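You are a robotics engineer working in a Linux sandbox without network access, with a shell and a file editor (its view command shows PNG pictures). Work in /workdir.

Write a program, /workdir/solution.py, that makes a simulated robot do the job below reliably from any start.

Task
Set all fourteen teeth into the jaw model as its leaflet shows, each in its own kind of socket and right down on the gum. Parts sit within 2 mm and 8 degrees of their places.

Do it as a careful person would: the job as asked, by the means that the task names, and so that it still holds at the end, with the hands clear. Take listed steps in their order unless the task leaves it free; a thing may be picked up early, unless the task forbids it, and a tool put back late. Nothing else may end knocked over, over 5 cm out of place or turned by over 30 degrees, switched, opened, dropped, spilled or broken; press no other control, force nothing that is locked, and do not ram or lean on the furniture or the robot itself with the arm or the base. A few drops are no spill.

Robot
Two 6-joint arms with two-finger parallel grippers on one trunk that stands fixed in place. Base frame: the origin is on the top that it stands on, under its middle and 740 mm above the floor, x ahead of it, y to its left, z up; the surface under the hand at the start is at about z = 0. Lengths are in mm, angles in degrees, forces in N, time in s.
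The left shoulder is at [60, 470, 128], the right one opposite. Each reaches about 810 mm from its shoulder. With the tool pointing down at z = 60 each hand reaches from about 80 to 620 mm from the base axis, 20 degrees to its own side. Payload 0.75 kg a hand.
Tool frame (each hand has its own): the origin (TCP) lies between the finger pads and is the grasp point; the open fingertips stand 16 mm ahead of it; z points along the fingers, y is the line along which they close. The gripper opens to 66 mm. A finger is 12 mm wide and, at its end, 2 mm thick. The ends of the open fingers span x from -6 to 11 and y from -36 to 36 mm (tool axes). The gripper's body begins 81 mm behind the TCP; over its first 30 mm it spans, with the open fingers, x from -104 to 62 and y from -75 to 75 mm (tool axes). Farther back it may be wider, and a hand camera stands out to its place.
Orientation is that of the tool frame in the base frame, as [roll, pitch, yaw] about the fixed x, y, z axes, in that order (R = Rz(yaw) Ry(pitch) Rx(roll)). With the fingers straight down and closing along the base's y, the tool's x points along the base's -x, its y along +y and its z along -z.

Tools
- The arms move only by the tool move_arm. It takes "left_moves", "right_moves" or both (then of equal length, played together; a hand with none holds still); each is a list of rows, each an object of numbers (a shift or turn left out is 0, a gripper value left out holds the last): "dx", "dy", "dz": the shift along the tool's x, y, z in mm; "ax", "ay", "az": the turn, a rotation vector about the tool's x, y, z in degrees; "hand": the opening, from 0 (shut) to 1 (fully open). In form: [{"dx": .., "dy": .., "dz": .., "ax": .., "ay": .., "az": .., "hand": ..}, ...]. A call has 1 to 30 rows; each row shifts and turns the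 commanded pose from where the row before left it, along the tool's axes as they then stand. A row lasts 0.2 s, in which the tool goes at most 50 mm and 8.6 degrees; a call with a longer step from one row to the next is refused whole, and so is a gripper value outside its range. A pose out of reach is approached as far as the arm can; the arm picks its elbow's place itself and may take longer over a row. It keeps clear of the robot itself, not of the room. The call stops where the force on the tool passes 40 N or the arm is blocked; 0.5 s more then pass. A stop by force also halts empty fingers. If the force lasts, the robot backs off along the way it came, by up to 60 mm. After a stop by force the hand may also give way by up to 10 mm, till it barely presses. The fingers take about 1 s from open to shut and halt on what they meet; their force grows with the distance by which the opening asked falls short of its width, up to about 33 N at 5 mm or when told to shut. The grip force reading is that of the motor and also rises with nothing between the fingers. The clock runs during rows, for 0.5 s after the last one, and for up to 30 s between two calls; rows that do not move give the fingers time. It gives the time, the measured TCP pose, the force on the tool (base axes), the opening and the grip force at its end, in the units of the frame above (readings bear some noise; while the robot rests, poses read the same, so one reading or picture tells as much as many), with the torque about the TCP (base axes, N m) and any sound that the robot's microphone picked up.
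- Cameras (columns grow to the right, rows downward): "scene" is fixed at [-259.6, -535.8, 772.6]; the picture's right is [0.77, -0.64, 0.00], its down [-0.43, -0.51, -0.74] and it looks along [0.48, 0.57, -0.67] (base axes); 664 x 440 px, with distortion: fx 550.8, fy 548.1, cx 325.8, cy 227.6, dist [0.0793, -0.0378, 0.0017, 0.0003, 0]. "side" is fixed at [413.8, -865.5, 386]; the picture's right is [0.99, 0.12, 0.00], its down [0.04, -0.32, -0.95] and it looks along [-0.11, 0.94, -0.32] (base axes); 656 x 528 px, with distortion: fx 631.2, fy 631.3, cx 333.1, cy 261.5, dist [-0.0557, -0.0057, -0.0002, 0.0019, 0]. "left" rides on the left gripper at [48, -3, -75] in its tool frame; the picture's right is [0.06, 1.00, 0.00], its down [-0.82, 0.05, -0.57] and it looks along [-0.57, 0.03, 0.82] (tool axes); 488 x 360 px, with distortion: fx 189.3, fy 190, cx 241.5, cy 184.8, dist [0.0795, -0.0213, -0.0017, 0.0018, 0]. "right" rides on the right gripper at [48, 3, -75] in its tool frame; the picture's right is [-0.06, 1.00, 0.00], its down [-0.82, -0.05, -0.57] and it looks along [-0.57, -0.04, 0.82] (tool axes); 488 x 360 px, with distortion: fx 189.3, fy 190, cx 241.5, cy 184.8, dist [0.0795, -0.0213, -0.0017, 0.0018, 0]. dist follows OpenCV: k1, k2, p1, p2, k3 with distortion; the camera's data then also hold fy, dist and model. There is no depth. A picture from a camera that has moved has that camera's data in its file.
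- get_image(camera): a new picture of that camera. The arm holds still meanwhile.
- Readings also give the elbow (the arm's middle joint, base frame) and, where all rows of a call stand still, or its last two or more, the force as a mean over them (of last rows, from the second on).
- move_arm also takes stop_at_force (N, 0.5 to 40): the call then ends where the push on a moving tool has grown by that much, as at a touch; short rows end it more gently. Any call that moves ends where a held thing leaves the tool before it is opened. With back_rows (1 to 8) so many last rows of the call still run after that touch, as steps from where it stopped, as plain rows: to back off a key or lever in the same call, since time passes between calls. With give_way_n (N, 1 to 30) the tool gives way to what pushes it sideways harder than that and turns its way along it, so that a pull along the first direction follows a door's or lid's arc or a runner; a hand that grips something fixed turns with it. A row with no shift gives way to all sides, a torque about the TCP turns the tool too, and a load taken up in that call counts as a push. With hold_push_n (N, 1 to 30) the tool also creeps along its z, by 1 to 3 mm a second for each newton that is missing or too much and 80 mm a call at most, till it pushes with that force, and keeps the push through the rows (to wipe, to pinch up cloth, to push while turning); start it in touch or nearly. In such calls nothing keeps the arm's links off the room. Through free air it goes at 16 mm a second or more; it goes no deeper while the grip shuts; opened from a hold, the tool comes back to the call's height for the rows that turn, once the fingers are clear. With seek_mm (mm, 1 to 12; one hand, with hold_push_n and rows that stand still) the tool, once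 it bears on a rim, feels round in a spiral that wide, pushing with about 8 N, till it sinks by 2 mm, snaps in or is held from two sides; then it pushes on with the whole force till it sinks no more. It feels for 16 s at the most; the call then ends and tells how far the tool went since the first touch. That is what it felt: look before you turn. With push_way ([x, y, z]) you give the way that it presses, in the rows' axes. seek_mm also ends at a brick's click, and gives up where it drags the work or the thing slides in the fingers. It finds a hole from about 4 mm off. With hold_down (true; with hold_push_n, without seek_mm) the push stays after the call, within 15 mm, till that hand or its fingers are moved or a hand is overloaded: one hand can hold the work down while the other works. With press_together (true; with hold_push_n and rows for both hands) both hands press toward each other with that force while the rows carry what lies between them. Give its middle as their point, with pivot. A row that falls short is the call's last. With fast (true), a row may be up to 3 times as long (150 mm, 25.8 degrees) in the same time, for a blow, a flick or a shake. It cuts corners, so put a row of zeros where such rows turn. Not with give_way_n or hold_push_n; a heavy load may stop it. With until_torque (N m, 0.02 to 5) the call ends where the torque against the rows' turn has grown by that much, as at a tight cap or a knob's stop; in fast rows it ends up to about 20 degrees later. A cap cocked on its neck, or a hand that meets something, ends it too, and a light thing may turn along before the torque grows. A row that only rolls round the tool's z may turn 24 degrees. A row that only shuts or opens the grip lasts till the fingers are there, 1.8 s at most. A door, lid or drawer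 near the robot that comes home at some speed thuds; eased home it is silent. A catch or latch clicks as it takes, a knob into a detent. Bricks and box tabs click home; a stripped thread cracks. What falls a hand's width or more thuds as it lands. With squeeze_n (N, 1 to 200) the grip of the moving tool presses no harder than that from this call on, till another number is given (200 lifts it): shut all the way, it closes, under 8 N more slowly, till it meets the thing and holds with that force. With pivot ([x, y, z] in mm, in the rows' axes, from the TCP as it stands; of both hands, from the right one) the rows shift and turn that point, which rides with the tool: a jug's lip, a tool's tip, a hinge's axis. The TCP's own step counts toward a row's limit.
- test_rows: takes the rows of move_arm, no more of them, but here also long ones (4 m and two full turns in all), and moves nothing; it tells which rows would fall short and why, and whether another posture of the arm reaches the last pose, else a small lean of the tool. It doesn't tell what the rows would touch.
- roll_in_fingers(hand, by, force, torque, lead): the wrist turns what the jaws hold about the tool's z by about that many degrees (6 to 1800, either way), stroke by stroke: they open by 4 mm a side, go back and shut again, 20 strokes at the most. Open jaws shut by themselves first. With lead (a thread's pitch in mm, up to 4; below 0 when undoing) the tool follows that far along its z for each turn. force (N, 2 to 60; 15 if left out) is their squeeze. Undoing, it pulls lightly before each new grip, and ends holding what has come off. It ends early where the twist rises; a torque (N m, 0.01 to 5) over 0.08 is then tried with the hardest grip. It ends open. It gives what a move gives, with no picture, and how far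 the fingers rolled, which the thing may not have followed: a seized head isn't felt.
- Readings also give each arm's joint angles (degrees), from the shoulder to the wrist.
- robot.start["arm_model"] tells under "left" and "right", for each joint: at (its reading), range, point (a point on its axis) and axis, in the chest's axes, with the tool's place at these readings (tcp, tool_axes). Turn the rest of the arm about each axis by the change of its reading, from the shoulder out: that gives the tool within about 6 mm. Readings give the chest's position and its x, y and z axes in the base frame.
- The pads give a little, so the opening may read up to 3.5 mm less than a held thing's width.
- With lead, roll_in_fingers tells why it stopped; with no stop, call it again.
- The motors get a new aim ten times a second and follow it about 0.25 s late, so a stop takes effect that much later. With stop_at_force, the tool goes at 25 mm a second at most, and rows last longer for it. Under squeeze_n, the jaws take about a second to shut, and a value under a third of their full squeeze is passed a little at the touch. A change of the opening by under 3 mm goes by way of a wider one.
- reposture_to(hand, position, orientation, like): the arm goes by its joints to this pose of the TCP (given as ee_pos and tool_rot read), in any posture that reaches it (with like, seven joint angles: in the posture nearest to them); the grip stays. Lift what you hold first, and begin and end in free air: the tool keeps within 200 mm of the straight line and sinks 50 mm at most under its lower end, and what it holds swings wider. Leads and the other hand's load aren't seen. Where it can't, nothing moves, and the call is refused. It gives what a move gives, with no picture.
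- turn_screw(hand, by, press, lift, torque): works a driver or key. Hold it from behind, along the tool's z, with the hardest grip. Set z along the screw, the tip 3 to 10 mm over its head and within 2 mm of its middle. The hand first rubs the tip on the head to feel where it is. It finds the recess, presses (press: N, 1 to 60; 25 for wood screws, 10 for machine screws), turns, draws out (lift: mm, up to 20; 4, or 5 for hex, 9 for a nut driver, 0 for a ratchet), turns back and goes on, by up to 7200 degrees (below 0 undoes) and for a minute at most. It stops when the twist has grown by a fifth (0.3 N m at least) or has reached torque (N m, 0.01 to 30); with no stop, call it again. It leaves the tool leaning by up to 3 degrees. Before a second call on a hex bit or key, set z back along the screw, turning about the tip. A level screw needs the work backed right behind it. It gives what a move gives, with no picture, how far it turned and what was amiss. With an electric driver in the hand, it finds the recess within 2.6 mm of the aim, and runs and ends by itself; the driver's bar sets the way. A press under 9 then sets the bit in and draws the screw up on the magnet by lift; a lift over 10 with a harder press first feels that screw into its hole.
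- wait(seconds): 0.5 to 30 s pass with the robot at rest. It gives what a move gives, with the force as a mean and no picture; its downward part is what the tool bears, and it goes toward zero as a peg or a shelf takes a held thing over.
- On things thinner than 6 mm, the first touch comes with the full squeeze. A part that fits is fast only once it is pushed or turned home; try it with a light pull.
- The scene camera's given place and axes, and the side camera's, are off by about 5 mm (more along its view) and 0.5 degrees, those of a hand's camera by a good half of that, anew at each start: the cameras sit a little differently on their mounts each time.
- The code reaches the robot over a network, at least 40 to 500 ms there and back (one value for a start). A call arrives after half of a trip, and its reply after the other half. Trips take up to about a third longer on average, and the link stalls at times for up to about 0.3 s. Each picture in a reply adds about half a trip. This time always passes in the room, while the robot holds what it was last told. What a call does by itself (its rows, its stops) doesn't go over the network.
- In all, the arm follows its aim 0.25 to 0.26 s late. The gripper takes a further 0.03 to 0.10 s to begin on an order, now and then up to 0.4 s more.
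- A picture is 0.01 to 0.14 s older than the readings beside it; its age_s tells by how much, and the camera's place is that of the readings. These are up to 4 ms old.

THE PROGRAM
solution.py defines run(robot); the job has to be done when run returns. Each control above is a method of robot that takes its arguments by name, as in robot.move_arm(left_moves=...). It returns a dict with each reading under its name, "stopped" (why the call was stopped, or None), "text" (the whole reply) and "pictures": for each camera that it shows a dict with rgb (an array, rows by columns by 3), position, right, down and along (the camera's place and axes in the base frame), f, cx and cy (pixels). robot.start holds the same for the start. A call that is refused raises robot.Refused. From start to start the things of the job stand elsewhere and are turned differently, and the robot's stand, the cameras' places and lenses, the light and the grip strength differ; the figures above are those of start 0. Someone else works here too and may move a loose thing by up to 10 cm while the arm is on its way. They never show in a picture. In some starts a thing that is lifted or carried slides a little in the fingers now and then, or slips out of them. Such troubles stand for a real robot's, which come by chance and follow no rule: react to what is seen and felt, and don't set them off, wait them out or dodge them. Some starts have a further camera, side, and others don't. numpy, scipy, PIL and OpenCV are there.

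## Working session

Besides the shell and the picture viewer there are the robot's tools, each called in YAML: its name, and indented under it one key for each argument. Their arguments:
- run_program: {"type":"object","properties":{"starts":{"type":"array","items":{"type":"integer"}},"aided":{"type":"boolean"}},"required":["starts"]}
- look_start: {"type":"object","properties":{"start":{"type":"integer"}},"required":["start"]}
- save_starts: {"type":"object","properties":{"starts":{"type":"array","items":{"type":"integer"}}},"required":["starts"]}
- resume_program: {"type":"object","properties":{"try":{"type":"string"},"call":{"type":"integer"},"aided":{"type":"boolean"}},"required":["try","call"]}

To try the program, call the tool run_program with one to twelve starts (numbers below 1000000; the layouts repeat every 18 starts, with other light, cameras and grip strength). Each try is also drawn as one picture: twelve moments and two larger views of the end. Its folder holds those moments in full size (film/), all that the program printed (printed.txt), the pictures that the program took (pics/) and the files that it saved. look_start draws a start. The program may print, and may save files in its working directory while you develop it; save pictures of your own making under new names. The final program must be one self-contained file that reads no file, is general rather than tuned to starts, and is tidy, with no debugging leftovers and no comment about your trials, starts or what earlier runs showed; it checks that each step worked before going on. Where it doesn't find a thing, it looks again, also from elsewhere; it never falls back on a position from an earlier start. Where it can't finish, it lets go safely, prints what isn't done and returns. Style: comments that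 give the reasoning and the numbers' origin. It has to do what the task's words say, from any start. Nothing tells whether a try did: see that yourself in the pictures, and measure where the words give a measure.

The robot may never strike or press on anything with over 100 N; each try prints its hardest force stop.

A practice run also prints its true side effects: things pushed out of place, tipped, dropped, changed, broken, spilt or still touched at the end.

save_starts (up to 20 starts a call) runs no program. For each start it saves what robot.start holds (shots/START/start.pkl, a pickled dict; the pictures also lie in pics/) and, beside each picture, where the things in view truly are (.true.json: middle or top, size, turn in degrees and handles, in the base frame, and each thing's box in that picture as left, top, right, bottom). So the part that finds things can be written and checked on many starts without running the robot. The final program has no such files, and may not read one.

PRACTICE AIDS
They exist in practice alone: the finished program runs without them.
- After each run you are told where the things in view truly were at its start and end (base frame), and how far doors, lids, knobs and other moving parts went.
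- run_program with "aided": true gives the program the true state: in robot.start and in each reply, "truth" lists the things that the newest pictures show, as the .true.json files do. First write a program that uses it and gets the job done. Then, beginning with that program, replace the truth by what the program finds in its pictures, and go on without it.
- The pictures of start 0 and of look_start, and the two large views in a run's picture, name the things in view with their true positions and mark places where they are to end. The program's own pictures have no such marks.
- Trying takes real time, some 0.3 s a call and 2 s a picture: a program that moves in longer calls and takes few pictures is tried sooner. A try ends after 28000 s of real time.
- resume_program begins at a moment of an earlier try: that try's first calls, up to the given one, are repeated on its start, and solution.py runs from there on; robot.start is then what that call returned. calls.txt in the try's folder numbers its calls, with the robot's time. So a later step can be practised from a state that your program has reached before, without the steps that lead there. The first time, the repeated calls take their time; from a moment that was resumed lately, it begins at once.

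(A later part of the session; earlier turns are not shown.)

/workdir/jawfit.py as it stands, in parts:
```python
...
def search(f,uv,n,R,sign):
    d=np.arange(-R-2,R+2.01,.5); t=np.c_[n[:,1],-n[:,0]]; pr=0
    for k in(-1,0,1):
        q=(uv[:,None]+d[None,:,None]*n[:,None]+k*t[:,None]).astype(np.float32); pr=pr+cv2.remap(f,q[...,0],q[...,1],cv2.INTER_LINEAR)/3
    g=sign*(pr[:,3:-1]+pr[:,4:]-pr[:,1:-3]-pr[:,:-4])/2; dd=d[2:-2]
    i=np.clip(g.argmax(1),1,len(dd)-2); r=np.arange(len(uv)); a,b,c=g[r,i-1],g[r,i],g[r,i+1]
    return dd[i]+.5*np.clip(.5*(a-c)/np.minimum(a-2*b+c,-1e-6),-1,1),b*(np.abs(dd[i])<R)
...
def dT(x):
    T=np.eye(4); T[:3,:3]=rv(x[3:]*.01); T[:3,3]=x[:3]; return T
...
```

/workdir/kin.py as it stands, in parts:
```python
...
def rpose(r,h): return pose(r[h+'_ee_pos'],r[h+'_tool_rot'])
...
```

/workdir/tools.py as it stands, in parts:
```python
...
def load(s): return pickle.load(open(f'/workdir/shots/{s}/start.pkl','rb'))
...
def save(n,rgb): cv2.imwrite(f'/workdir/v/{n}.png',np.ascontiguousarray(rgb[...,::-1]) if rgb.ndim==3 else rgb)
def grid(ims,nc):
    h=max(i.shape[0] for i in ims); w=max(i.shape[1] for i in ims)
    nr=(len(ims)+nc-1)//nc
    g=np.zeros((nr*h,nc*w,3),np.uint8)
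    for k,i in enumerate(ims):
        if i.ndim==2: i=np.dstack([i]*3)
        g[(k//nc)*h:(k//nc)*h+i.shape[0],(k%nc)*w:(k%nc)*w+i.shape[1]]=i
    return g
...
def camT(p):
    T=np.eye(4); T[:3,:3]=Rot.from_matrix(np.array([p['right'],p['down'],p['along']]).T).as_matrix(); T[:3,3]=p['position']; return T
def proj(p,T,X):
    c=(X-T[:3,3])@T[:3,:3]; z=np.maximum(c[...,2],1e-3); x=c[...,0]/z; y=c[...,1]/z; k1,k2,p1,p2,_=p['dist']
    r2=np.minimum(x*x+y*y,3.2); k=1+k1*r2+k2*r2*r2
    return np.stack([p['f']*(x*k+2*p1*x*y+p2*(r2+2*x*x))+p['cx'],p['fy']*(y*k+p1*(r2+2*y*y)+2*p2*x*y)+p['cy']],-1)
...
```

```bash
cd /workdir; cat jawfit.py toothfit.py; cat solution.py
```

```text
from tools import *
from scipy.optimize import least_squares
from scipy.interpolate import CubicSpline
np.set_printoptions(precision=2,suppress=True,linewidth=200)
KI=[0,0,1,2,2,3,3]
def unpack(g):
    S=g[:21].reshape(7,3); sz=g[21:29].reshape(4,2); return S,sz,g[29:37],g[37:45],g[45:]
G0=np.r_[np.array([[8.5,-63,8],[25.5,-57,28],[41,-44,45],[54,-26,61],[63.5,-6,70],[70,19,80],[73.5,50,87]]).ravel(),[8,12,11,14,12,16,20,15],[15,15,15,16,17,17.5,18,18],[15,15,15,16,17,17.5,18,18],[20,10,0,0]]
FIL=2.5
def model(g):
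    """returns socket edge pts+tangents, gum station cross sections"""
    S,sz,wi,wo,(ext,zb,fi,fo)=unpack(g)
    P=[];Tn=[]
    for m in(1,-1):
        for k in range(7):
            a=np.radians(S[k,2]); t=np.array([np.cos(a),np.sin(a)]); n=np.array([t[1],-t[0]]); A,B=sz[KI[k]]/2
            for (u,hu,v,hv) in((t,A,n,B),(-t,A,-n,B),(n,B,-t,A),(-n,B,t,A)):
                for f in(-.5,0,.5):
                    p=S[k,:2]+u*hu+v*hv*f; P.append([m*p[0],p[1],36.5]); Tn.append([m*u[0],u[1],0,m*v[0],v[1],0])
    C=S[:,:2]; a=np.radians(S[6,2]); end=C[-1]+ext*np.array([np.cos(a),np.sin(a)])
    C=np.vstack([C,end]); C=np.vstack([C[::-1]*[-1,1],C]); s=np.array([8.7,27,47,69,91.5,117.5,148.5,168.5]); s=np.r_[-s[::-1],s]
    sp=CubicSpline(s,C); u=np.linspace(-165,165,111); c=sp(u); t=sp(u,1); t/=np.linalg.norm(t,axis=1)[:,None]; n=np.c_[t[:,1],-t[:,0]]
    X=[];N=[]
    ang=np.radians([90,67,45,22,0])
    for sg,w,fl in((-1,wi,fi),(1,wo,fo)):
        W=CubicSpline(s,np.r_[w[::-1],w])(u)
        off=np.c_[W[:,None]-FIL+FIL*np.cos(ang),W+fl]; z=np.r_[37-FIL+FIL*np.sin(ang),zb]
        X.append(np.dstack([c[:,None,:]+sg*n[:,None,:]*off[...,None],np.broadcast_to(z,off.shape)])); N.append(np.c_[sg*n,0*u,t,0*u])
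    for m in(1,-1):
        t1=np.array([m*np.cos(a),np.sin(a)]); n1=np.array([t1[1],-t1[0]])
        for f in np.linspace(-12,12,7):
            p=end*[m,1]+n1*f; X.append(np.array([[[*p,z] for z in(37,37,37,37,37,zb)]])); N.append(np.r_[t1,0,n1,0][None])
    return np.array(P),np.array(Tn),np.vstack(X),np.vstack(N)
def normals(p,T,P,Tn):
    uv=proj(p,T,P); t=proj(p,T,P+Tn[:,3:]*.1)-uv; o=proj(p,T,P+Tn[:,:3]*.1)-uv
    n=np.c_[t[:,1],-t[:,0]]; n/=np.linalg.norm(n,axis=1)[:,None]+1e-12; n*=np.sign((n*o).sum(1))[:,None]; return uv,n
def search(f,uv,n,R,sign):
    d=np.arange(-R-2,R+2.01,.5); t=np.c_[n[:,1],-n[:,0]]; pr=0
    for k in(-1,0,1):
        q=(uv[:,None]+d[None,:,None]*n[:,None]+k*t[:,None]).astype(np.float32); pr=pr+cv2.remap(f,q[...,0],q[...,1],cv2.INTER_LINEAR)/3
    g=sign*(pr[:,3:-1]+pr[:,4:]-pr[:,1:-3]-pr[:,:-4])/2; dd=d[2:-2]
    i=np.clip(g.argmax(1),1,len(dd)-2); r=np.arange(len(uv)); a,b,c=g[r,i-1],g[r,i],g[r,i+1]
    return dd[i]+.5*np.clip(.5*(a-c)/np.minimum(a-2*b+c,-1e-6),-1,1),b*(np.abs(dd[i])<R)
FING=[np.array([[0,188],[60,172],[176,138],[190,150],[150,360],[0,360]]),np.array([[488,160],[420,158],[308,133],[292,145],[345,360],[488,360]])]
def measure(p,T,mod,R):
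    P,Tn,X,N=mod; im=p['rgb'].astype(np.float32); m=np.ones(im.shape[:2],np.uint8); cv2.fillPoly(m,FING,0); m[:4]=m[-4:]=0; m[:,:4]=m[:,-4:]=0
    ok=lambda uv: m[np.clip(uv[:,1].round().astype(int),0,359),np.clip(uv[:,0].round().astype(int),0,487)]>0
    uv,n=normals(p,T,P,Tn); d,s=search(im[...,0],uv,n,min(R,4),1); k1=np.where(ok(uv)&(s>12))[0]; m1=(uv+d[:,None]*n)[k1]; n1=n[k1]
    uv,n=normals(p,T,X[:,2],N); j=((proj(p,T,X)-uv[:,None])*n[:,None]).sum(2).argmax(1); uv,n=normals(p,T,X[np.arange(len(X)),j],N)
    d,s=search(im[...,0]-im[...,1],uv,n,R,-1); k2=np.where(ok(uv)&(s>12))[0]
    return k1,m1,n1,k2,j[k2],(uv+d[:,None]*n)[k2],n[k2]
def resid(p,T,mod,me,ws=.5):
    k1,m1,n1,k2,j,m2,n2=me
    return np.r_[ws*((proj(p,T,mod[0][k1])-m1)*n1).sum(1),((proj(p,T,mod[2][k2,j])-m2)*n2).sum(1)]
def dT(x):
    T=np.eye(4); T[:3,:3]=rv(x[3:]*.01); T[:3,3]=x[:3]; return T
def track(p,T,mod,Rs=(25,25,14,14,8,5,3,3)):
    for R in Rs:
        me=measure(p,T,mod,R)
        x=least_squares(lambda x:np.r_[resid(p,T@dT(x),mod,me,.5 if R<6 else 0),x*(.02*R)],np.zeros(6),loss='cauchy',f_scale=max(.4,R/5)).x; T=T@dT(x)
    return T,me
def draw(p,T,mod,me,z=2):
    im=cv2.resize(p['rgb'],None,fx=z,fy=z,interpolation=cv2.INTER_CUBIC)
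    for q in np.vstack([proj(p,T,mod[0][me[0]]),proj(p,T,mod[2][me[3],me[4]])]): cv2.circle(im,tuple(((q+.5)*z-.5).round().astype(int)),1,(0,255,0),-1)
    return im
def bundle(ps,Ts,g,it=4):
    from scipy.sparse import lil_matrix
    for _ in range(it):
        mod=model(g); mes=[measure(p,T,mod,3) for p,T in zip(ps,Ts)]; ng=len(g)
        r=[resid(p,T,mod,me) for p,T,me in zip(ps,Ts,mes)]
        mods=[model(g+1e-3*np.eye(ng)[i]) for i in range(ng)]
        H=np.zeros((ng+6*len(ps),)*2); b=np.zeros(len(H))
        for k,(p,T,me) in enumerate(zip(ps,Ts,mes)):
            Jm=np.c_[np.array([resid(p,T,m,me)-r[k] for m in mods]).T,np.array([resid(p,T@dT(1e-3*e),mod,me)-r[k] for e in np.eye(6)]).T]/1e-3
            w=1/(1+(r[k]/.4)**2); ix=np.r_[:ng,ng+6*k:ng+6*k+6]; H[np.ix_(ix,ix)]+=Jm.T@(Jm*w[:,None]); b[ix]-=Jm.T@(w*r[k])
        H+=np.eye(len(H))*.02
        for i in(1,18): H[i,i]+=1e5
        x=np.linalg.solve(H,b); g=g+x[:ng]; Ts=[T@dT(x[ng+6*k:ng+6*k+6]) for k,T in enumerate(Ts)]
        print('rms',np.median(np.abs(np.concatenate(r)))*1.48)
    return g,Ts,mes
if __name__=='__main__':
    L=pickle.load(open('runs/004_start4/log.pkl','rb'))
    ps=[e['p'] for e in L if e['kind']=='pic' and e['tag']=='jaw']
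    Jw=zrot(-92,(304,-8,0)); g=G0; mod=model(g)
    Ts=[track(p,np.linalg.inv(zrot(0,(9,-2,0)))@np.linalg.inv(Jw)@camT(p),mod)[0] for p in ps]
    g,Ts,mes=bundle(ps,Ts,g,12)
    for a in unpack(g): print(a)
    np.save('g.npy',g)
    for p,T in zip(ps,Ts):
        W=Jw@T; C=camT(p); print(W[:3,3]-C[:3,3],np.degrees(Rot.from_matrix(W[:3,:3]@C[:3,:3].T).as_rotvec()))
    save('a',grid([draw(ps[i],Ts[i],model(g),mes[i]) for i in(2,7,9,11)],2))
from tools import *
from scipy.interpolate import PchipInterpolator as Pc
np.set_printoptions(precision=2,suppress=True,linewidth=220)
F=np.array([0,.12,.28,.45,.62,.78,.9,1]); FF=np.array([0,.06,.12,.2,.28,.36,.45,.54,.62,.7,.78,.84,.9,.95,1]); TH=np.radians(np.arange(0,360,9)+4.5)
def shape(g):
    A,B,H,Z=g[:4]; a=Pc(F,g[4:12])(FF); b=Pc(F,g[12:20])(FF); n=np.interp(FF,[0,.45,.8,1],g[20:24]); c=np.interp(FF,[0,.45,1],[0,g[24],g[25]])
    r=(np.abs(np.cos(TH))**n[:,None]+np.abs(np.sin(TH))**n[:,None])**(-1/n[:,None])
    V=np.dstack([a[:,None]*r*np.cos(TH),b[:,None]*r*np.sin(TH)+c[:,None],np.broadcast_to((H+(Z-H)*FF)[:,None],r.shape)]).reshape(-1,3)
    return np.vstack([V,[[x,y,z] for x in(-A,A) for y in(-B,B) for z in(0,H)]])
G={'incisor':[3,5,17,45.3]+[5,6,7,7.5,8,8,8,7.8]+[6.5,8,8.5,7.5,5.5,3.5,2,1]+[2.6]*4+[0,0],
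 'canine':[4.5,6.3,17,49]+[6.5,8,9,9.5,9,7,4,1.5]+[8,9.5,10,9.3,7.5,5,3,1]+[2.4]*4+[0,0],
 'premolar':[5,7.5,17,42]+[7,8.5,9.7,10,9.8,8,5,1]+[9,10.5,11.5,11.5,11,9.5,7.5,5]+[2.5]*4+[0,0],
 'molar':[10,7,17,41]+[12,13.7,15,15,14.7,13.3,11,7.5]+[11,13,14.3,14.5,14,12.5,10.5,7]+[3.2]*4+[0,0]}
def contour(p,T,V,kind):
    uv=proj(p,T,V); nc=len(V)-8; hs=[]
    for lo,hi in((0,nc),(nc,len(V))): hs.append(cv2.convexHull(uv[lo:hi].astype(np.float32),returnPoints=False)[:,0]+lo)
    out=[]
    for k,h in enumerate(hs):
        h2=np.roll(h,-1); e=uv[h2]-uv[h]; l=np.linalg.norm(e,axis=1); cum=np.r_[0,np.cumsum(l)]; s=np.arange(.7,cum[-1],1.5); i=np.searchsorted(cum,s)-1; f=(s-cum[i])/l[i]
        q=uv[h[i]]+f[:,None]*e[i]; n=np.c_[e[i,1],-e[i,0]]/l[i,None]
        o=hs[1-k]; eo=uv[np.roll(o,-1)]-uv[o]; no=np.c_[eo[:,1],-eo[:,0]]/np.linalg.norm(eo,axis=1)[:,None]
        keep=(((q[:,None]-uv[o])*no).sum(2).max(1)>1.2)
        if k: keep&=np.minimum(f,1-f)*l[i]>1.2
        elif 'molar' in kind: keep&=~((np.minimum(V[h[i],2],V[h2[i],2])>V[:,2].max()-4)&(np.linalg.norm(V[h[i]]-V[h2[i]],axis=1)>3.5))
        out.append((h[i][keep],h2[i][keep],f[keep],n[keep]))
    return [np.concatenate(x) for x in zip(*out)]
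def feat(p):
    im=np.log(p['rgb'].astype(np.float32)+20); return np.dstack([im.mean(2),2*(im[...,0]-im[...,1]),1.5*((im[...,0]+im[...,1])/2-im[...,2])])
def edges(f,uv,n,R):
    d=np.arange(-R-1.5,R+1.51,.5); t=np.c_[n[:,1],-n[:,0]]; pr=0
    for k in(-1,0,1):
        q=(uv[:,None]+d[None,:,None]*n[:,None]+k*t[:,None]).astype(np.float32); pr=pr+cv2.remap(f,q[...,0],q[...,1],cv2.INTER_LINEAR,borderMode=cv2.BORDER_REPLICATE)/3
    g=np.linalg.norm(pr[:,3:-1]+pr[:,4:]-pr[:,1:-3]-pr[:,:-4],axis=2)/2; dd=d[2:-2]
    i=np.clip((g*np.exp(-.5*(dd/R)**2)).argmax(1),1,len(dd)-2); r=np.arange(len(uv)); a,b,c=g[r,i-1],g[r,i],g[r,i+1]
    return dd[i]+.5*np.clip(.5*(a-c)/np.minimum(a-2*b+c,-1e-6),-1,1),b*(np.abs(dd[i])<R)*(uv[:,1]>3+R)
def pts(V,c): return V[c[0]]*(1-c[2][:,None])+V[c[1]]*c[2][:,None]
if __name__=='__main__':
  TV=pickle.load(open('tv.pkl','rb')); ims=[]
  for kind,g in G.items():
    g=np.array(g,float); g0=g.copy(); vs=[v for v in TV if v['t']['name']==kind+' tooth' and v['t']['tilt']==0]
    for v in vs:
        v['T0']=np.linalg.inv(zrot(v['t']['yaw'],(*v['t']['centre'][:2],0)))@v['T']; v['f']=feat(v['p']); v['x']=np.zeros(4)
    vs=[v for v in vs if np.linalg.norm(v['T0'][:3,3])<170]
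    at=lambda v,x: zrot(x[3],x[:3])@v['T0']
    for it,R in enumerate((8,8,6,5,4,3,3,2.5,2,2,2,2,2,2,2,2)):
        V=shape(g); Vs=[shape(g+1e-3*e) for e in np.eye(len(g))]; ng=len(g); H=np.zeros((ng+4*len(vs),)*2); b=np.zeros(len(H)); rs=[]
        for k,v in enumerate(vs):
            p=v['p']; T=at(v,v['x']); c=contour(p,T,V,kind); X=pts(V,c); uv=proj(p,T,X); n=c[3]; d,s=edges(v['f'],uv,n,R); w=np.clip(s/.12,0,1)**2/(1+(d/(R/5))**2)/(R/2)**2; v['q']=np.mean((np.abs(d)<.6)&(s>.04))
            Jm=np.array([((proj(p,T,pts(W,c))-uv)*n).sum(1) for W in Vs]+[((proj(p,at(v,v['x']+1e-3*e),X)-uv)*n).sum(1) for e in np.eye(4)]).T/1e-3
            ix=np.r_[:ng,ng+4*k:ng+4*k+4]; H[np.ix_(ix,ix)]+=Jm.T@(Jm*w[:,None]); b[ix]+=Jm.T@(w*d); rs.append(d[s>.08])
            pw=1/np.array([1.5,1.5,1.2,.5])**2*.5; H[ix[ng:],ix[ng:]]+=pw; b[ix[ng:]]-=pw*v['x']
        pw=np.r_[np.full(20,.3),np.full(4,1.),1,1] if it>2 else np.full(ng,1e5); H[range(ng),range(ng)]+=pw+2; b[:ng]-=pw*(g-g0)
        x=np.linalg.solve(H,b); g=g+x[:ng]; g[4:20]=np.maximum(g[4:20],.3)
        for k,v in enumerate(vs): v['x']=v['x']+x[ng+4*k:ng+4*k+4]
    xs=np.array([v['x'] for v in vs]); print(kind,len(vs),'rms',1.48*np.median(np.abs(np.concatenate(rs))),'shift',xs.mean(0),xs.std(0),np.abs(xs).max(0)); print(g[:4],g[4:12],g[12:20],g[20:],sep='\n'); G[kind]=g
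    for v in vs[::max(1,len(vs)//7)][:7]:
        T=at(v,v['x']); c0=proj(v['p'],T,np.array([0,0,22.])); im=cv2.resize(cv2.getRectSubPix(v['p']['rgb'],(91,111),tuple(map(float,c0))),None,fx=3,fy=3,interpolation=cv2.INTER_CUBIC)
        for q in proj(v['p'],T,pts(shape(g),contour(v['p'],T,shape(g),kind))): im[tuple(np.clip(((q-c0+[45.5,55.5])*3-.5).round().astype(int),0,[272,332])[::-1])]=(255,0,0)
        ims.append(im)
  pickle.dump(G,open('G.pkl','wb')); save('a',grid(ims,7))
import sys; sys.path.insert(0,'/workdir')
from dev import *
def run(robot):
    D=Dev(robot); rng=np.random.default_rng(int(abs(robot.start['left_ee_pos'][0])*10))
    tr=robot.start['truth']; jaw=[t for t in tr if t['name'].startswith('jaw')][0]
    park={'left':down([230,480,200]),'right':down([230,-480,200])}
    try:
        for h in('left','right'):
            T=D.cmd[h].copy(); T[:2,3]+=(SH[h][:2]-T[:2,3])*.1; D.goto(h,T); D.rows(h,jrows(h,D.cmd[h],ik(h,park[h]))[0])
        D.pic('scene')
        for h in('left','right'):
            n=0
            for _ in range(5000):
                c=np.array(jaw['centre']); p=np.r_[c[:2]+rng.uniform(-110,110,2)+[0,60 if h=='left' else -60],rng.uniform(72,190)]
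                T=lean(p,rng.uniform(-180,180),rng.uniform(-20,20),rng.uniform(-35,35))
                cam=T[:3,:3]@[48,0,-75]+p; al=T[:3,:3]@[-.3,0,.95]; d=c-cam
                if al@d/np.linalg.norm(d)<.9 or okpose(h,T) is None: continue
                if safego(D,h,T): D.pic(h,'jaw'); n+=1
                if n==8: break
            teeth=[t for t in tr if t['name'].endswith('tooth') and t['centre'][1]*(1 if h=='left' else -1)>0]
            for t in sorted(teeth,key=lambda t:t['centre'][0]):
                n=0; c=np.array(t['centre'])
                for _ in range(2000):
                    yaw=rng.uniform(-180,180); T=lean(c,yaw,0,rng.uniform(-50,-20 if n<2 else 10)); el=np.radians(rng.uniform(25,50 if n<2 else 70)); ds=rng.uniform(85,110+_*.04)
                    u=np.array([np.cos(np.radians(yaw)),np.sin(np.radians(yaw)),0]); cam=c+ds*(-u*np.cos(el)+[0,0,np.sin(el)])
                    T[:3,3]=cam-T[:3,:3]@[48,0,-75]; v=T[:3,:3].T@(c-cam); a=np.degrees(np.arctan2(-v[0],v[2]))
                    if not -2<a<45 or okpose(h,T) is None: continue
                    if safego(D,h,T): D.pic(h,t); n+=1
                    if n==4: break
            T=D.cmd[h].copy(); T[2,3]=max(T[2,3],130); T[:2,3]+=(SH[h][:2]-T[:2,3])*.1; D.goto(h,T); D.rows(h,jrows(h,D.cmd[h],ik(h,park[h]))[0])
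            for w in(): D.hand(h,w); D.pic(h,'fingers')
    finally: D.save()
```

View /workdir/start0/pics/000_scene.png

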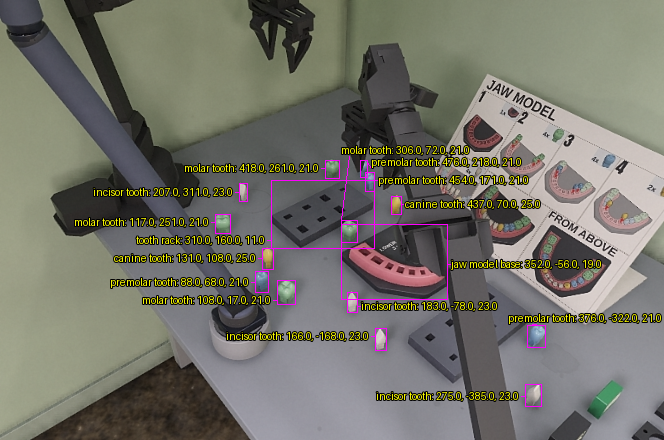

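```bash
cd /workdir; cat > /tmp/f.py <<'E'
import sys; sys.path.insert(0,'/workdir')
from tools import *
ims=[]
for s in (2,3):
    L=pickle.load(open(f'runs/006_start{s}/log.pkl','rb'))
    es=[e for e in L if e['kind']=='pic' and e['tag']=='fingers']
    for e in es:
        h=e['c']; T=np.linalg.inv(rpose(e['r'],h))@camT(e['p']); print(s,h,e['r'][h+'_width'],T[:3,3].round(1),T[:3,:3].round(3).ravel(),e['p']['f'],e['p']['cx'],e['p']['cy'])
    if s==2: ims=[cv2.resize(e['p']['rgb'],None,fx=1.5,fy=1.5,interpolation=cv2.INTER_CUBIC) for e in es[1:5]]
save('a',grid(ims,2))
E
python3 /tmp/f.py
```

```text
2 left 40.1 [ 49.6  -2.  -75.3] [ 0.06  -0.816 -0.575  0.998  0.05   0.033  0.001 -0.576  0.818] 189.3 241.5 184.8
2 left 25.8 [ 49.4  -1.9 -75.4] [ 0.059 -0.816 -0.575  0.998  0.049  0.033  0.001 -0.576  0.818] 189.3 241.5 184.8
2 left 12.9 [ 49.5  -1.6 -75. ] [ 0.059 -0.817 -0.574  0.998  0.049  0.033  0.002 -0.575  0.818] 189.3 241.5 184.8
2 left 0.0 [ 49.5  -1.7 -75.2] [ 0.058 -0.816 -0.574  0.998  0.049  0.032  0.002 -0.575  0.818] 189.3 241.5 184.8
2 left 66.0 [ 49.4  -1.7 -75.3] [ 0.058 -0.816 -0.575  0.998  0.049  0.032  0.002 -0.575  0.818] 189.3 241.5 184.8
2 right 40.1 [ 47.7   2.7 -76. ] [-0.061 -0.816 -0.575  0.998 -0.049 -0.037  0.002 -0.576  0.817] 189.3 241.5 184.8
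2 right 25.8 [ 47.6   2.6 -76.2] [-0.06  -0.817 -0.574  0.998 -0.049 -0.035  0.    -0.575  0.818] 189.3 241.5 184.8
2 right 12.9 [ 47.7   2.8 -75.7] [-0.06  -0.817 -0.574  0.998 -0.049 -0.035  0.    -0.575  0.818] 189.3 241.5 184.8
2 right 0.0 [ 47.7   2.8 -75.7] [-0.061 -0.816 -0.574  0.998 -0.05  -0.035  0.    -0.576  0.818] 189.3 241.5 184.8
2 right 66.0 [ 47.6   2.8 -75.8] [-0.061 -0.817 -0.573  0.998 -0.05  -0.035  0.    -0.575  0.818] 189.3 241.5 184.8
3 left 39.9 [ 48.1  -4.6 -75.4] [ 0.062 -0.818 -0.572  0.998  0.051  0.035  0.    -0.573  0.819] 189.3 241.5 184.8
3 left 25.9 [ 48.1  -4.5 -75.1] [ 0.061 -0.817 -0.573  0.998  0.05   0.034  0.001 -0.574  0.819] 189.3 241.5 184.8
3 left 12.9 [ 48.   -4.5 -75.1] [ 0.061 -0.817 -0.573  0.998  0.05   0.034  0.001 -0.574  0.819] 189.3 241.5 184.8
3 left 0.0 [ 48.1  -4.5 -75. ] [ 0.061 -0.817 -0.573  0.998  0.051  0.034  0.001 -0.574  0.819] 189.3 241.5 184.8
3 left 66.1 [ 48.   -4.5 -75.1] [ 0.06  -0.817 -0.573  0.998  0.05   0.034  0.001 -0.574  0.819] 189.3 241.5 184.8
3 right 39.9 [ 47.7   3.1 -75.7] [-0.06  -0.817 -0.574  0.998 -0.049 -0.035  0.001 -0.575  0.818] 189.3 241.5 184.8
3 right 25.9 [ 47.3   2.8 -75.8] [-0.059 -0.818 -0.573  0.998 -0.048 -0.034  0.    -0.574  0.819] 189.3 241.5 184.8
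3 right 12.9 [ 47.4   2.8 -75.5] [-0.059 -0.818 -0.573  0.998 -0.048 -0.034  0.001 -0.574  0.819] 189.3 241.5 184.8
3 right 0.0 [ 47.3   2.8 -76. ] [-0.058 -0.817 -0.574  0.998 -0.047 -0.034  0.001 -0.575  0.818] 189.3 241.5 184.8
3 right 66.1 [ 47.5   2.5 -75.9] [-0.059 -0.817 -0.574  0.998 -0.048 -0.034 -0.    -0.575  0.818] 189.3 241.5 184.8
```

View /workdir/v/a.png

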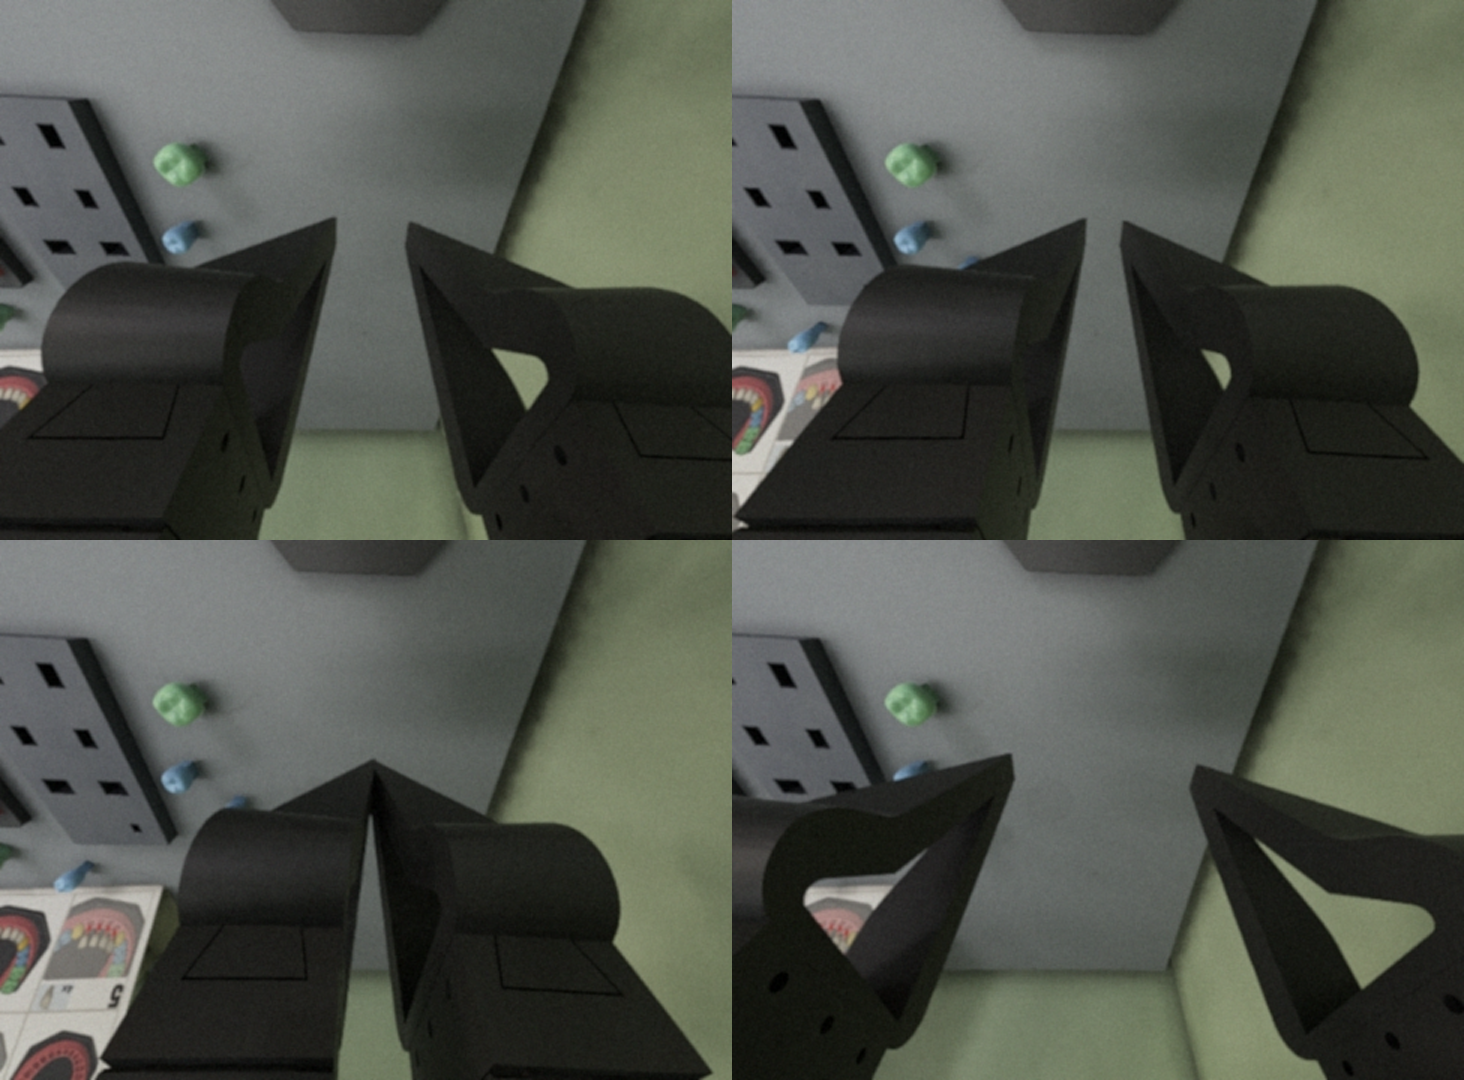

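```bash
cd /workdir; cat cal3.py; cat > fing.py <<'E'
from tools import *
from scipy.optimize import least_squares
from jawfit import search,dT
np.set_printoptions(precision=2,suppress=True,linewidth=200)
cams=[]
for s in (2,3,17):
    L=pickle.load(open(f'runs/006_start{s}/log.pkl','rb'))
    for h in('left','right'):
        es=[e for e in L if e['kind']=='pic' and e['tag']=='fingers' and e['c']==h]
        Ms=[np.linalg.inv(rpose(e['r'],h))@camT(e['p']) for e in es]; M=Ms[0].copy(); M[:3,3]=np.mean([m[:3,3] for m in Ms],0); M[:3,:3]=Rot.from_matrix([m[:3,:3] for m in Ms]).mean().as_matrix()
        cams.append(dict(s=s,h=h,M=M,v=[(e['p'],e['r'][h+'_width']) for e in es if e['r'][h+'_width']>5]))
def segs(g,w):
    xt,yt,xi,yi,xo,yo,xt2,y0=g; P=[];Tn=[]
    for m in(1,-1):
        for a,b,fs in(([-xt2,y0,16],[-xi,yi,-30],np.linspace(.06,.9,14)),([xt,y0,16],[-xt2,y0,16],[.3,.5,.7]),([xt,yt,16],[xo,yo,-10],np.linspace(.1,.9,14))):
            a=np.array(a,float);b=np.array(b,float)
            for f in fs: P.append((a+(b-a)*f+[0,w/2,0])*[1,m,1]); Tn.append((b-a)*[1,m,1]/np.linalg.norm(b-a))
    return np.array(P),np.array(Tn)
g=np.array([6,2,21,0,14,16,6,0.]); xs=np.zeros((6,6))
for R in(16,16,10,6,4,3,2,2):
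    me=[]
    for k,c in enumerate(cams):
        T=c['M']@dT(xs[k])
        for p,w in c['v']:
            P,Tn=segs(g,w); uv=proj(p,T,P); t=proj(p,T,P+Tn*.1)-uv; n=np.c_[t[:,1],-t[:,0]]; n/=np.linalg.norm(n,axis=1)[:,None]
            inside=proj(p,T,np.c_[0*P[:,0],np.sign(P[:,1])*(w/2+6),np.full(len(P),-5)]); n*=np.sign(((uv-inside)*n).sum(1))[:,None]
            d,s=search(p['rgb'].astype(np.float32).mean(2),uv,n,min(R,5) if w<20 else R,1); me.append((k,p,w,uv+d[:,None]*n,n,s>15))
    def res(x):
        g=x[:8]; xs=x[8:].reshape(6,6)
        return np.concatenate([((proj(p,cams[k]['M']@dT(xs[k]),segs(g,w)[0])-m)*n).sum(1)[ok] for k,p,w,m,n,ok in me]+[(xs*[.1,.1,.1,.5,.5,.5]).ravel(),(g[[0,6]]-6)*.5])
    r=least_squares(res,np.r_[g,xs.ravel()],loss='soft_l1',f_scale=R/8); g=r.x[:8]; xs=r.x[8:].reshape(6,6); print(g,1.48*np.median(np.abs(r.fun)))
for c,x in zip(cams,xs): print(c['s'],c['h'],c['M'][:3,3],(c['M']@dT(x))[:3,3],(c['M']@dT(x))[:3,3]-c['M'][:3,3],'cam',x)
ims=[]
for k,p,w,m,n,ok in me[0:24:5]:
    im=cv2.resize(p['rgb'][100:300,120:370],None,fx=3,fy=3,interpolation=cv2.INTER_CUBIC)
    for q in proj(p,cams[k]['M']@dT(xs[k]),segs(g,w)[0]): cv2.circle(im,tuple(((q-[120,100]+.5)*3-.5).round().astype(int)),1,(255,0,0),-1)
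    ims.append(im)
save('a',grid(ims[:4],2))
pickle.dump([(c['s'],c['h'],c['M']@dT(x)) for c,x in zip(cams,xs)],open('fing.pkl','wb'))
E
python3 fing.py; python3 cal3.py 2>&1 | head -30
```

```text
from tools import *
import dev
from jawfit import dT
from scipy.optimize import least_squares
np.set_printoptions(precision=2,suppress=True,linewidth=220)
out=pickle.load(open('calb.pkl','rb')); SC=1.03
def corr(h,x,mount,C):
    q=dev.ik(h,C@np.linalg.inv(mount)); D=np.eye(4); D[:3,:3]=rv(np.radians(x[9:12])); D[:3,3]=x[6:9]
    return dev.fk(h,q+np.radians(x[:6]))@mount@D
SIG=np.array([1.2,.5,.5,3,3,3,3,3,3,.35,.35,.35]); TV=[]
for s,(st,Jw,V) in out.items():
    M={h:np.linalg.inv(rpose(st,h))@camT(st['pictures'][h]) for h in dev.SH}; V=[v for v in V if v.get('good')]
    def f(x):
        r=[x[:12]/SIG,x[12:24]/SIG,x[24:]/.3]; W=Jw@zrot(x[26],(x[24],x[25],0))
        for v in V:
            T=v['T'].copy(); T[:3,3]=(T[:3,3]-[0,0,37])*SC+[0,0,37]
            A=corr(v['h'],x[:12] if v['h']=='left' else x[12:24],M[v['h']],camT(v['p'])); B=W@zrot(0,(0,YO,0))@T
            r.append(np.r_[(A[:3,3]-B[:3,3])/.7,np.degrees(Rot.from_matrix(A[:3,:3]@B[:3,:3].T).as_rotvec())/.2])
        return np.concatenate(r)
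    YO=0; r=least_squares(lambda x:f(x)*np.r_[np.ones(24),.03,.03,1,np.ones(6*len(V))],np.zeros(27)); x=r.x
    print(s,x[:12],x[12:24],x[24:],r.fun[27:].reshape(-1,6).std(0)*[.7,.7,.7,.2,.2,.2],sep='\n   ')
    L=pickle.load(open(f'runs/007_start{s}/log.pkl','rb'))
    for e in L:
        if e['kind']=='pic' and isinstance(e['tag'],dict):
            h=e['c']; TV.append(dict(s=s,h=h,p=e['p'],t=e['tag'],T=corr(h,x[:12] if h=='left' else x[12:24],M[h],camT(e['p']))))
pickle.dump(TV,open('tv.pkl','wb'))
ims=[]
for v in sorted(TV,key=lambda v:v['t']['name']):
    uv=proj(v['p'],v['T'],np.array(v['t']['centre'])); ims.append(cv2.getRectSubPix(v['p']['rgb'],(110,120),tuple(map(float,uv))))
print(len(ims)); save('a',cv2.resize(grid(ims,18),None,fx=1,fy=1,interpolation=cv2.INTER_CUBIC))
[ 5.25  1.3  22.24  5.15  9.57 15.48  4.39  0.25] 0.530812123617121
[ 5.69  0.3  21.6   4.74  9.99 13.68  4.85  0.05] 0.22487686752346742
[ 5.58  0.86 21.37  4.72 10.28 13.4   4.71  0.08] 0.1893905743995466
[ 5.54  1.49 21.1   4.71 10.55 13.39  4.46  0.07] 0.15076398436126573
[ 5.62  1.94 20.83  4.71 10.9  13.19  4.21  0.07] 0.13870237204794295
[ 5.74  1.79 20.78  4.71 10.93 13.23  4.15  0.07] 0.13547366579137035
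[ 5.85  1.78 20.7   4.71 11.02 13.24  4.06  0.07] 0.1330122740633889
[ 5.85  1.78 20.7   4.71 11.02 13.24  4.06  0.07] 0.13275080283327928
2 left [ 49.45  -1.78 -75.22] [ 47.63  -6.72 -79.91] [-1.82 -4.93 -4.68] cam [-5.04  3.94 -2.95 -0.02  0.83 -0.11]
2 right [ 47.64   2.74 -75.86] [ 46.71   2.89 -74.86] [-0.93  0.15  0.99] cam [ 0.21  0.18  1.34 -0.03  0.23  0.13]
3 left [ 48.04  -4.53 -75.15] [ 46.12  -1.3  -70.79] [-1.92  3.23  4.37] cam [ 3.11 -0.78  4.79 -0.36  0.07  0.17]
3 right [ 47.46   2.81 -75.81] [ 42.18   0.59 -75.03] [-5.27 -2.21  0.79] cam [-1.9   3.96  3.74  0.01 -1.11 -0.05]
17 left [ 47.03  -1.51 -75.33] [ 43.12  -3.53 -73.62] [-3.91 -2.02  1.71] cam [-2.25  2.12  3.57  0.06  1.24 -0.29]
17 right [ 47.72   2.6  -75.51] [ 45.47   1.38 -78.66] [-2.25 -1.22 -3.15] cam [-1.08  3.71 -1.25 -0.15 -0.48 -0.41]
10
   [ 0.26 -0.21 -0.06 -0.56  1.13  1.93  0.28 -0.72 -1.34  0.11 -0.01  0.02]
   [ 0.02  0.26 -0.41  0.36  1.68 -1.14  0.79 -0.21  4.27 -0.36 -0.06 -0.07]
   [ 0.06 -2.68  0.51]
   [0.46 0.6  0.47 0.22 0.1  0.11]
5
   [-0.44 -0.32  0.12 -0.44 -1.33 -2.72 -1.8   1.05 -2.06  0.01 -0.09 -0.08]
   [-1.09 -0.41  0.28  1.48  1.22 -0.55 -1.19 -3.92 -1.97  0.09  0.08  0.07]
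   [ 3.13  2.16 -0.52]
   [0.62 0.75 0.44 0.22 0.18 0.16]
12
   [-0.87  0.44 -0.7   2.44 -0.27  4.03 -0.9  -1.96  4.58 -0.15  0.06  0.12]
   [ 0.63  0.8  -0.96 -1.39  0.23 -0.79  1.88  0.9  -2.55  0.31  0.4   0.24]
   [-1.74  3.29 -0.4 ]
   [0.76 0.9  0.84 0.3  0.22 0.18]
1
   [ 0.17  0.11  0.23 -0.37  0.05 -0.46 -1.43  1.07  0.71  0.08 -0.04 -0.02]
   [ 0.41 -0.04  0.34 -1.88  0.24 -2.8  -1.19  1.11 -3.22 -0.01  0.22  0.12]
   [ 2.79 -0.23 -0.44]
   [0.84 0.58 0.83 0.16 0.17 0.14]
224
```

View /workdir/v/a.png

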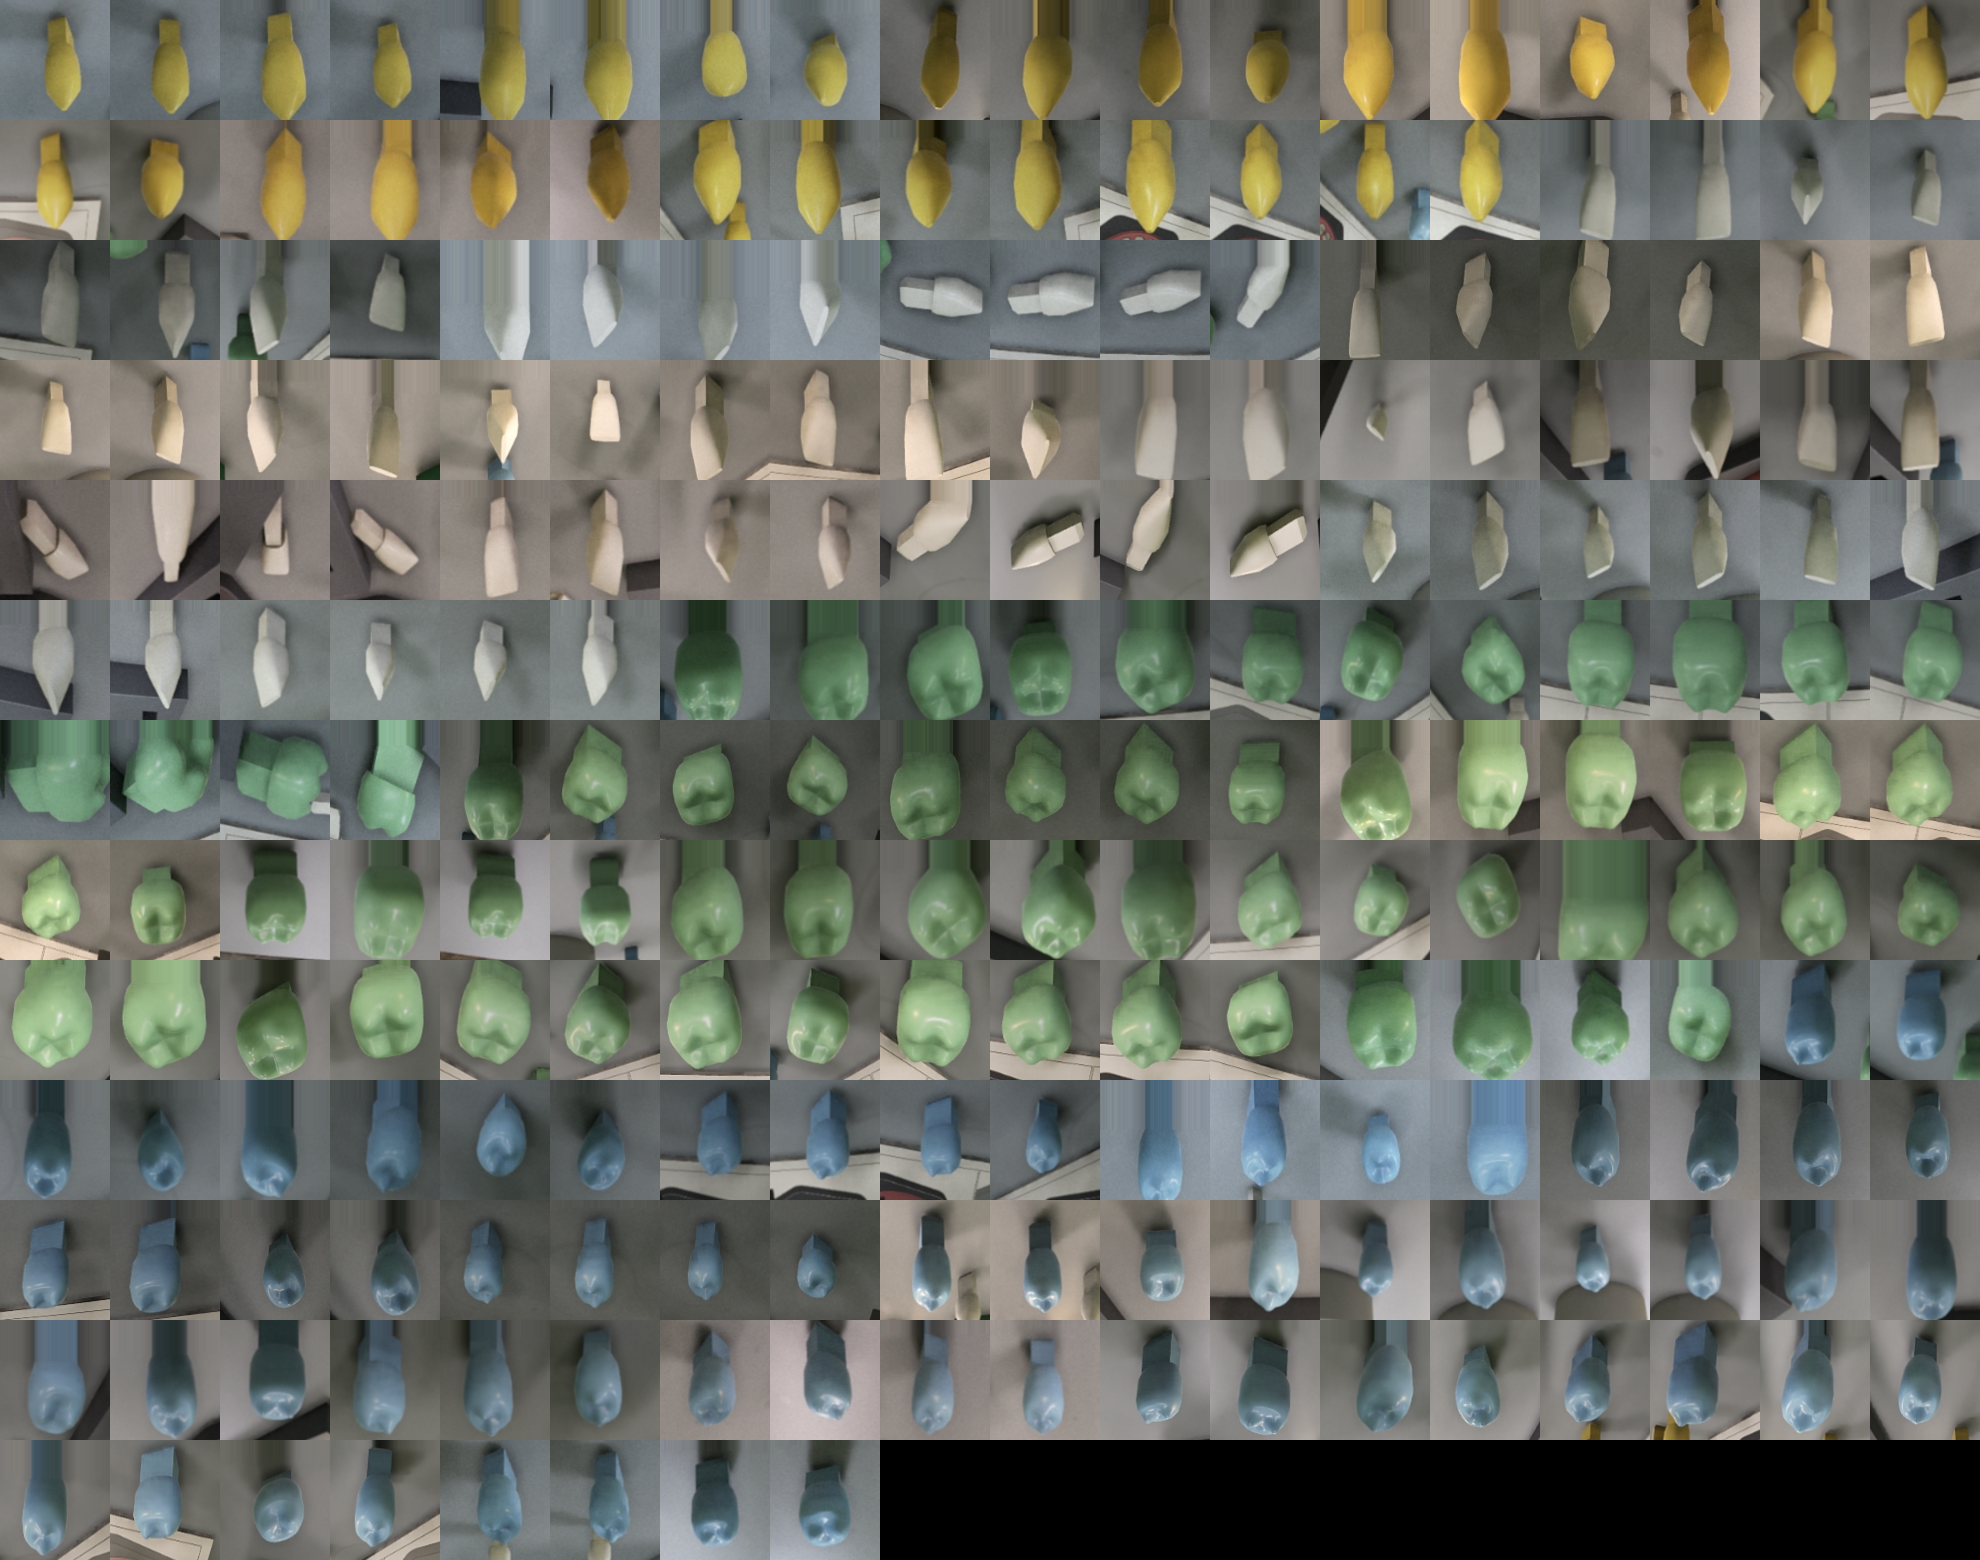

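```bash
cd /workdir; sed -e "s/calb.pkl/cal.pkl/" -e '/^    L=pickle/,$d' cal3.py > /tmp/c3.py; cat >> /tmp/c3.py <<'E'
    for h,xx in(('left',x[:12]),('right',x[12:24])):
        F=[f for f in pickle.load(open('fing.pkl','rb')) if f[0]==s and f[1]==h][0][2]
        D=np.eye(4); D[:3,:3]=rv(np.radians(xx[9:12])); D[:3,3]=xx[6:9]; K=M[h]@D
        tip=np.array([0,0,16,1.]); print(h,'kin',K[:3,3],'fing',F[:3,3],'tip in kin tool frame',(K@np.linalg.inv(F)@tip)[:3],np.degrees(Rot.from_matrix(K[:3,:3]@F[:3,:3].T).as_rotvec()))
E
cp /tmp/c3.py c3.py; python3 c3.py; rm c3.py
```

```text
2
   [-0.2   0.44 -0.44  1.07 -0.27  1.13 -2.91  0.26 -5.21 -0.03  0.03  0.08]
   [ 0.33  0.28  0.05 -0.88 -0.89 -2.87 -0.31 -1.68  0.   -0.13  0.22  0.11]
   [-0.19  3.29  0.08]
   [0.54 0.56 0.98 0.18 0.15 0.12]
left kin [ 51.95  -5.01 -79.34] fing [ 47.63  -6.72 -79.91] tip in kin tool frame [ 4.26  1.06 16.58] [ 0.22 -0.01  0.34]
right kin [ 49.03   2.44 -75.16] fing [ 46.71   2.89 -74.86] tip in kin tool frame [ 2.12 -0.31 15.61] [-0.06 -0.12 -0.06]
3
   [-1.3   0.24 -0.23  4.3  -0.62 -2.61  1.73 -3.04  2.89 -0.12 -0.04 -0.1 ]
   [ 0.84  0.02 -0.29 -1.24 -1.17  1.42 -2.37  1.86  2.46 -0.17 -0.33 -0.18]
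   [-0.57  3.97  0.13]
   [0.57 1.04 0.86 0.32 0.16 0.11]
left kin [ 48.91  -3.27 -71.06] fing [ 46.12  -1.3  -70.79] tip in kin tool frame [ 2.9  -2.22 15.79] [ 0.21  0.07 -0.08]
right kin [ 44.59   0.35 -74.91] fing [ 42.18   0.59 -75.03] tip in kin tool frame [ 2.16  0.2  16.01] [-0.16 -0.15 -0.27]
17
   [ 1.93 -0.12 -0.1  -2.84  2.36 -0.39 -0.13  0.89  2.72  0.2   0.34  0.24]
   [ 0.62  0.18 -0.19 -0.22 -0.99  3.48 -1.45  1.35 -2.34  0.07 -0.15 -0.03]
   [-1.7   0.94  0.35]
   [0.55 0.7  0.73 0.2  0.16 0.08]
left kin [ 44.47  -1.81 -73.68] fing [ 43.12  -3.53 -73.62] tip in kin tool frame [ 1.63  1.31 16.09] [0.03 0.2  0.5 ]
right kin [ 48.28   1.24 -78.63] fing [ 45.47   1.38 -78.66] tip in kin tool frame [ 2.97  0.23 16.12] [-0.27  0.1   0.09]
```

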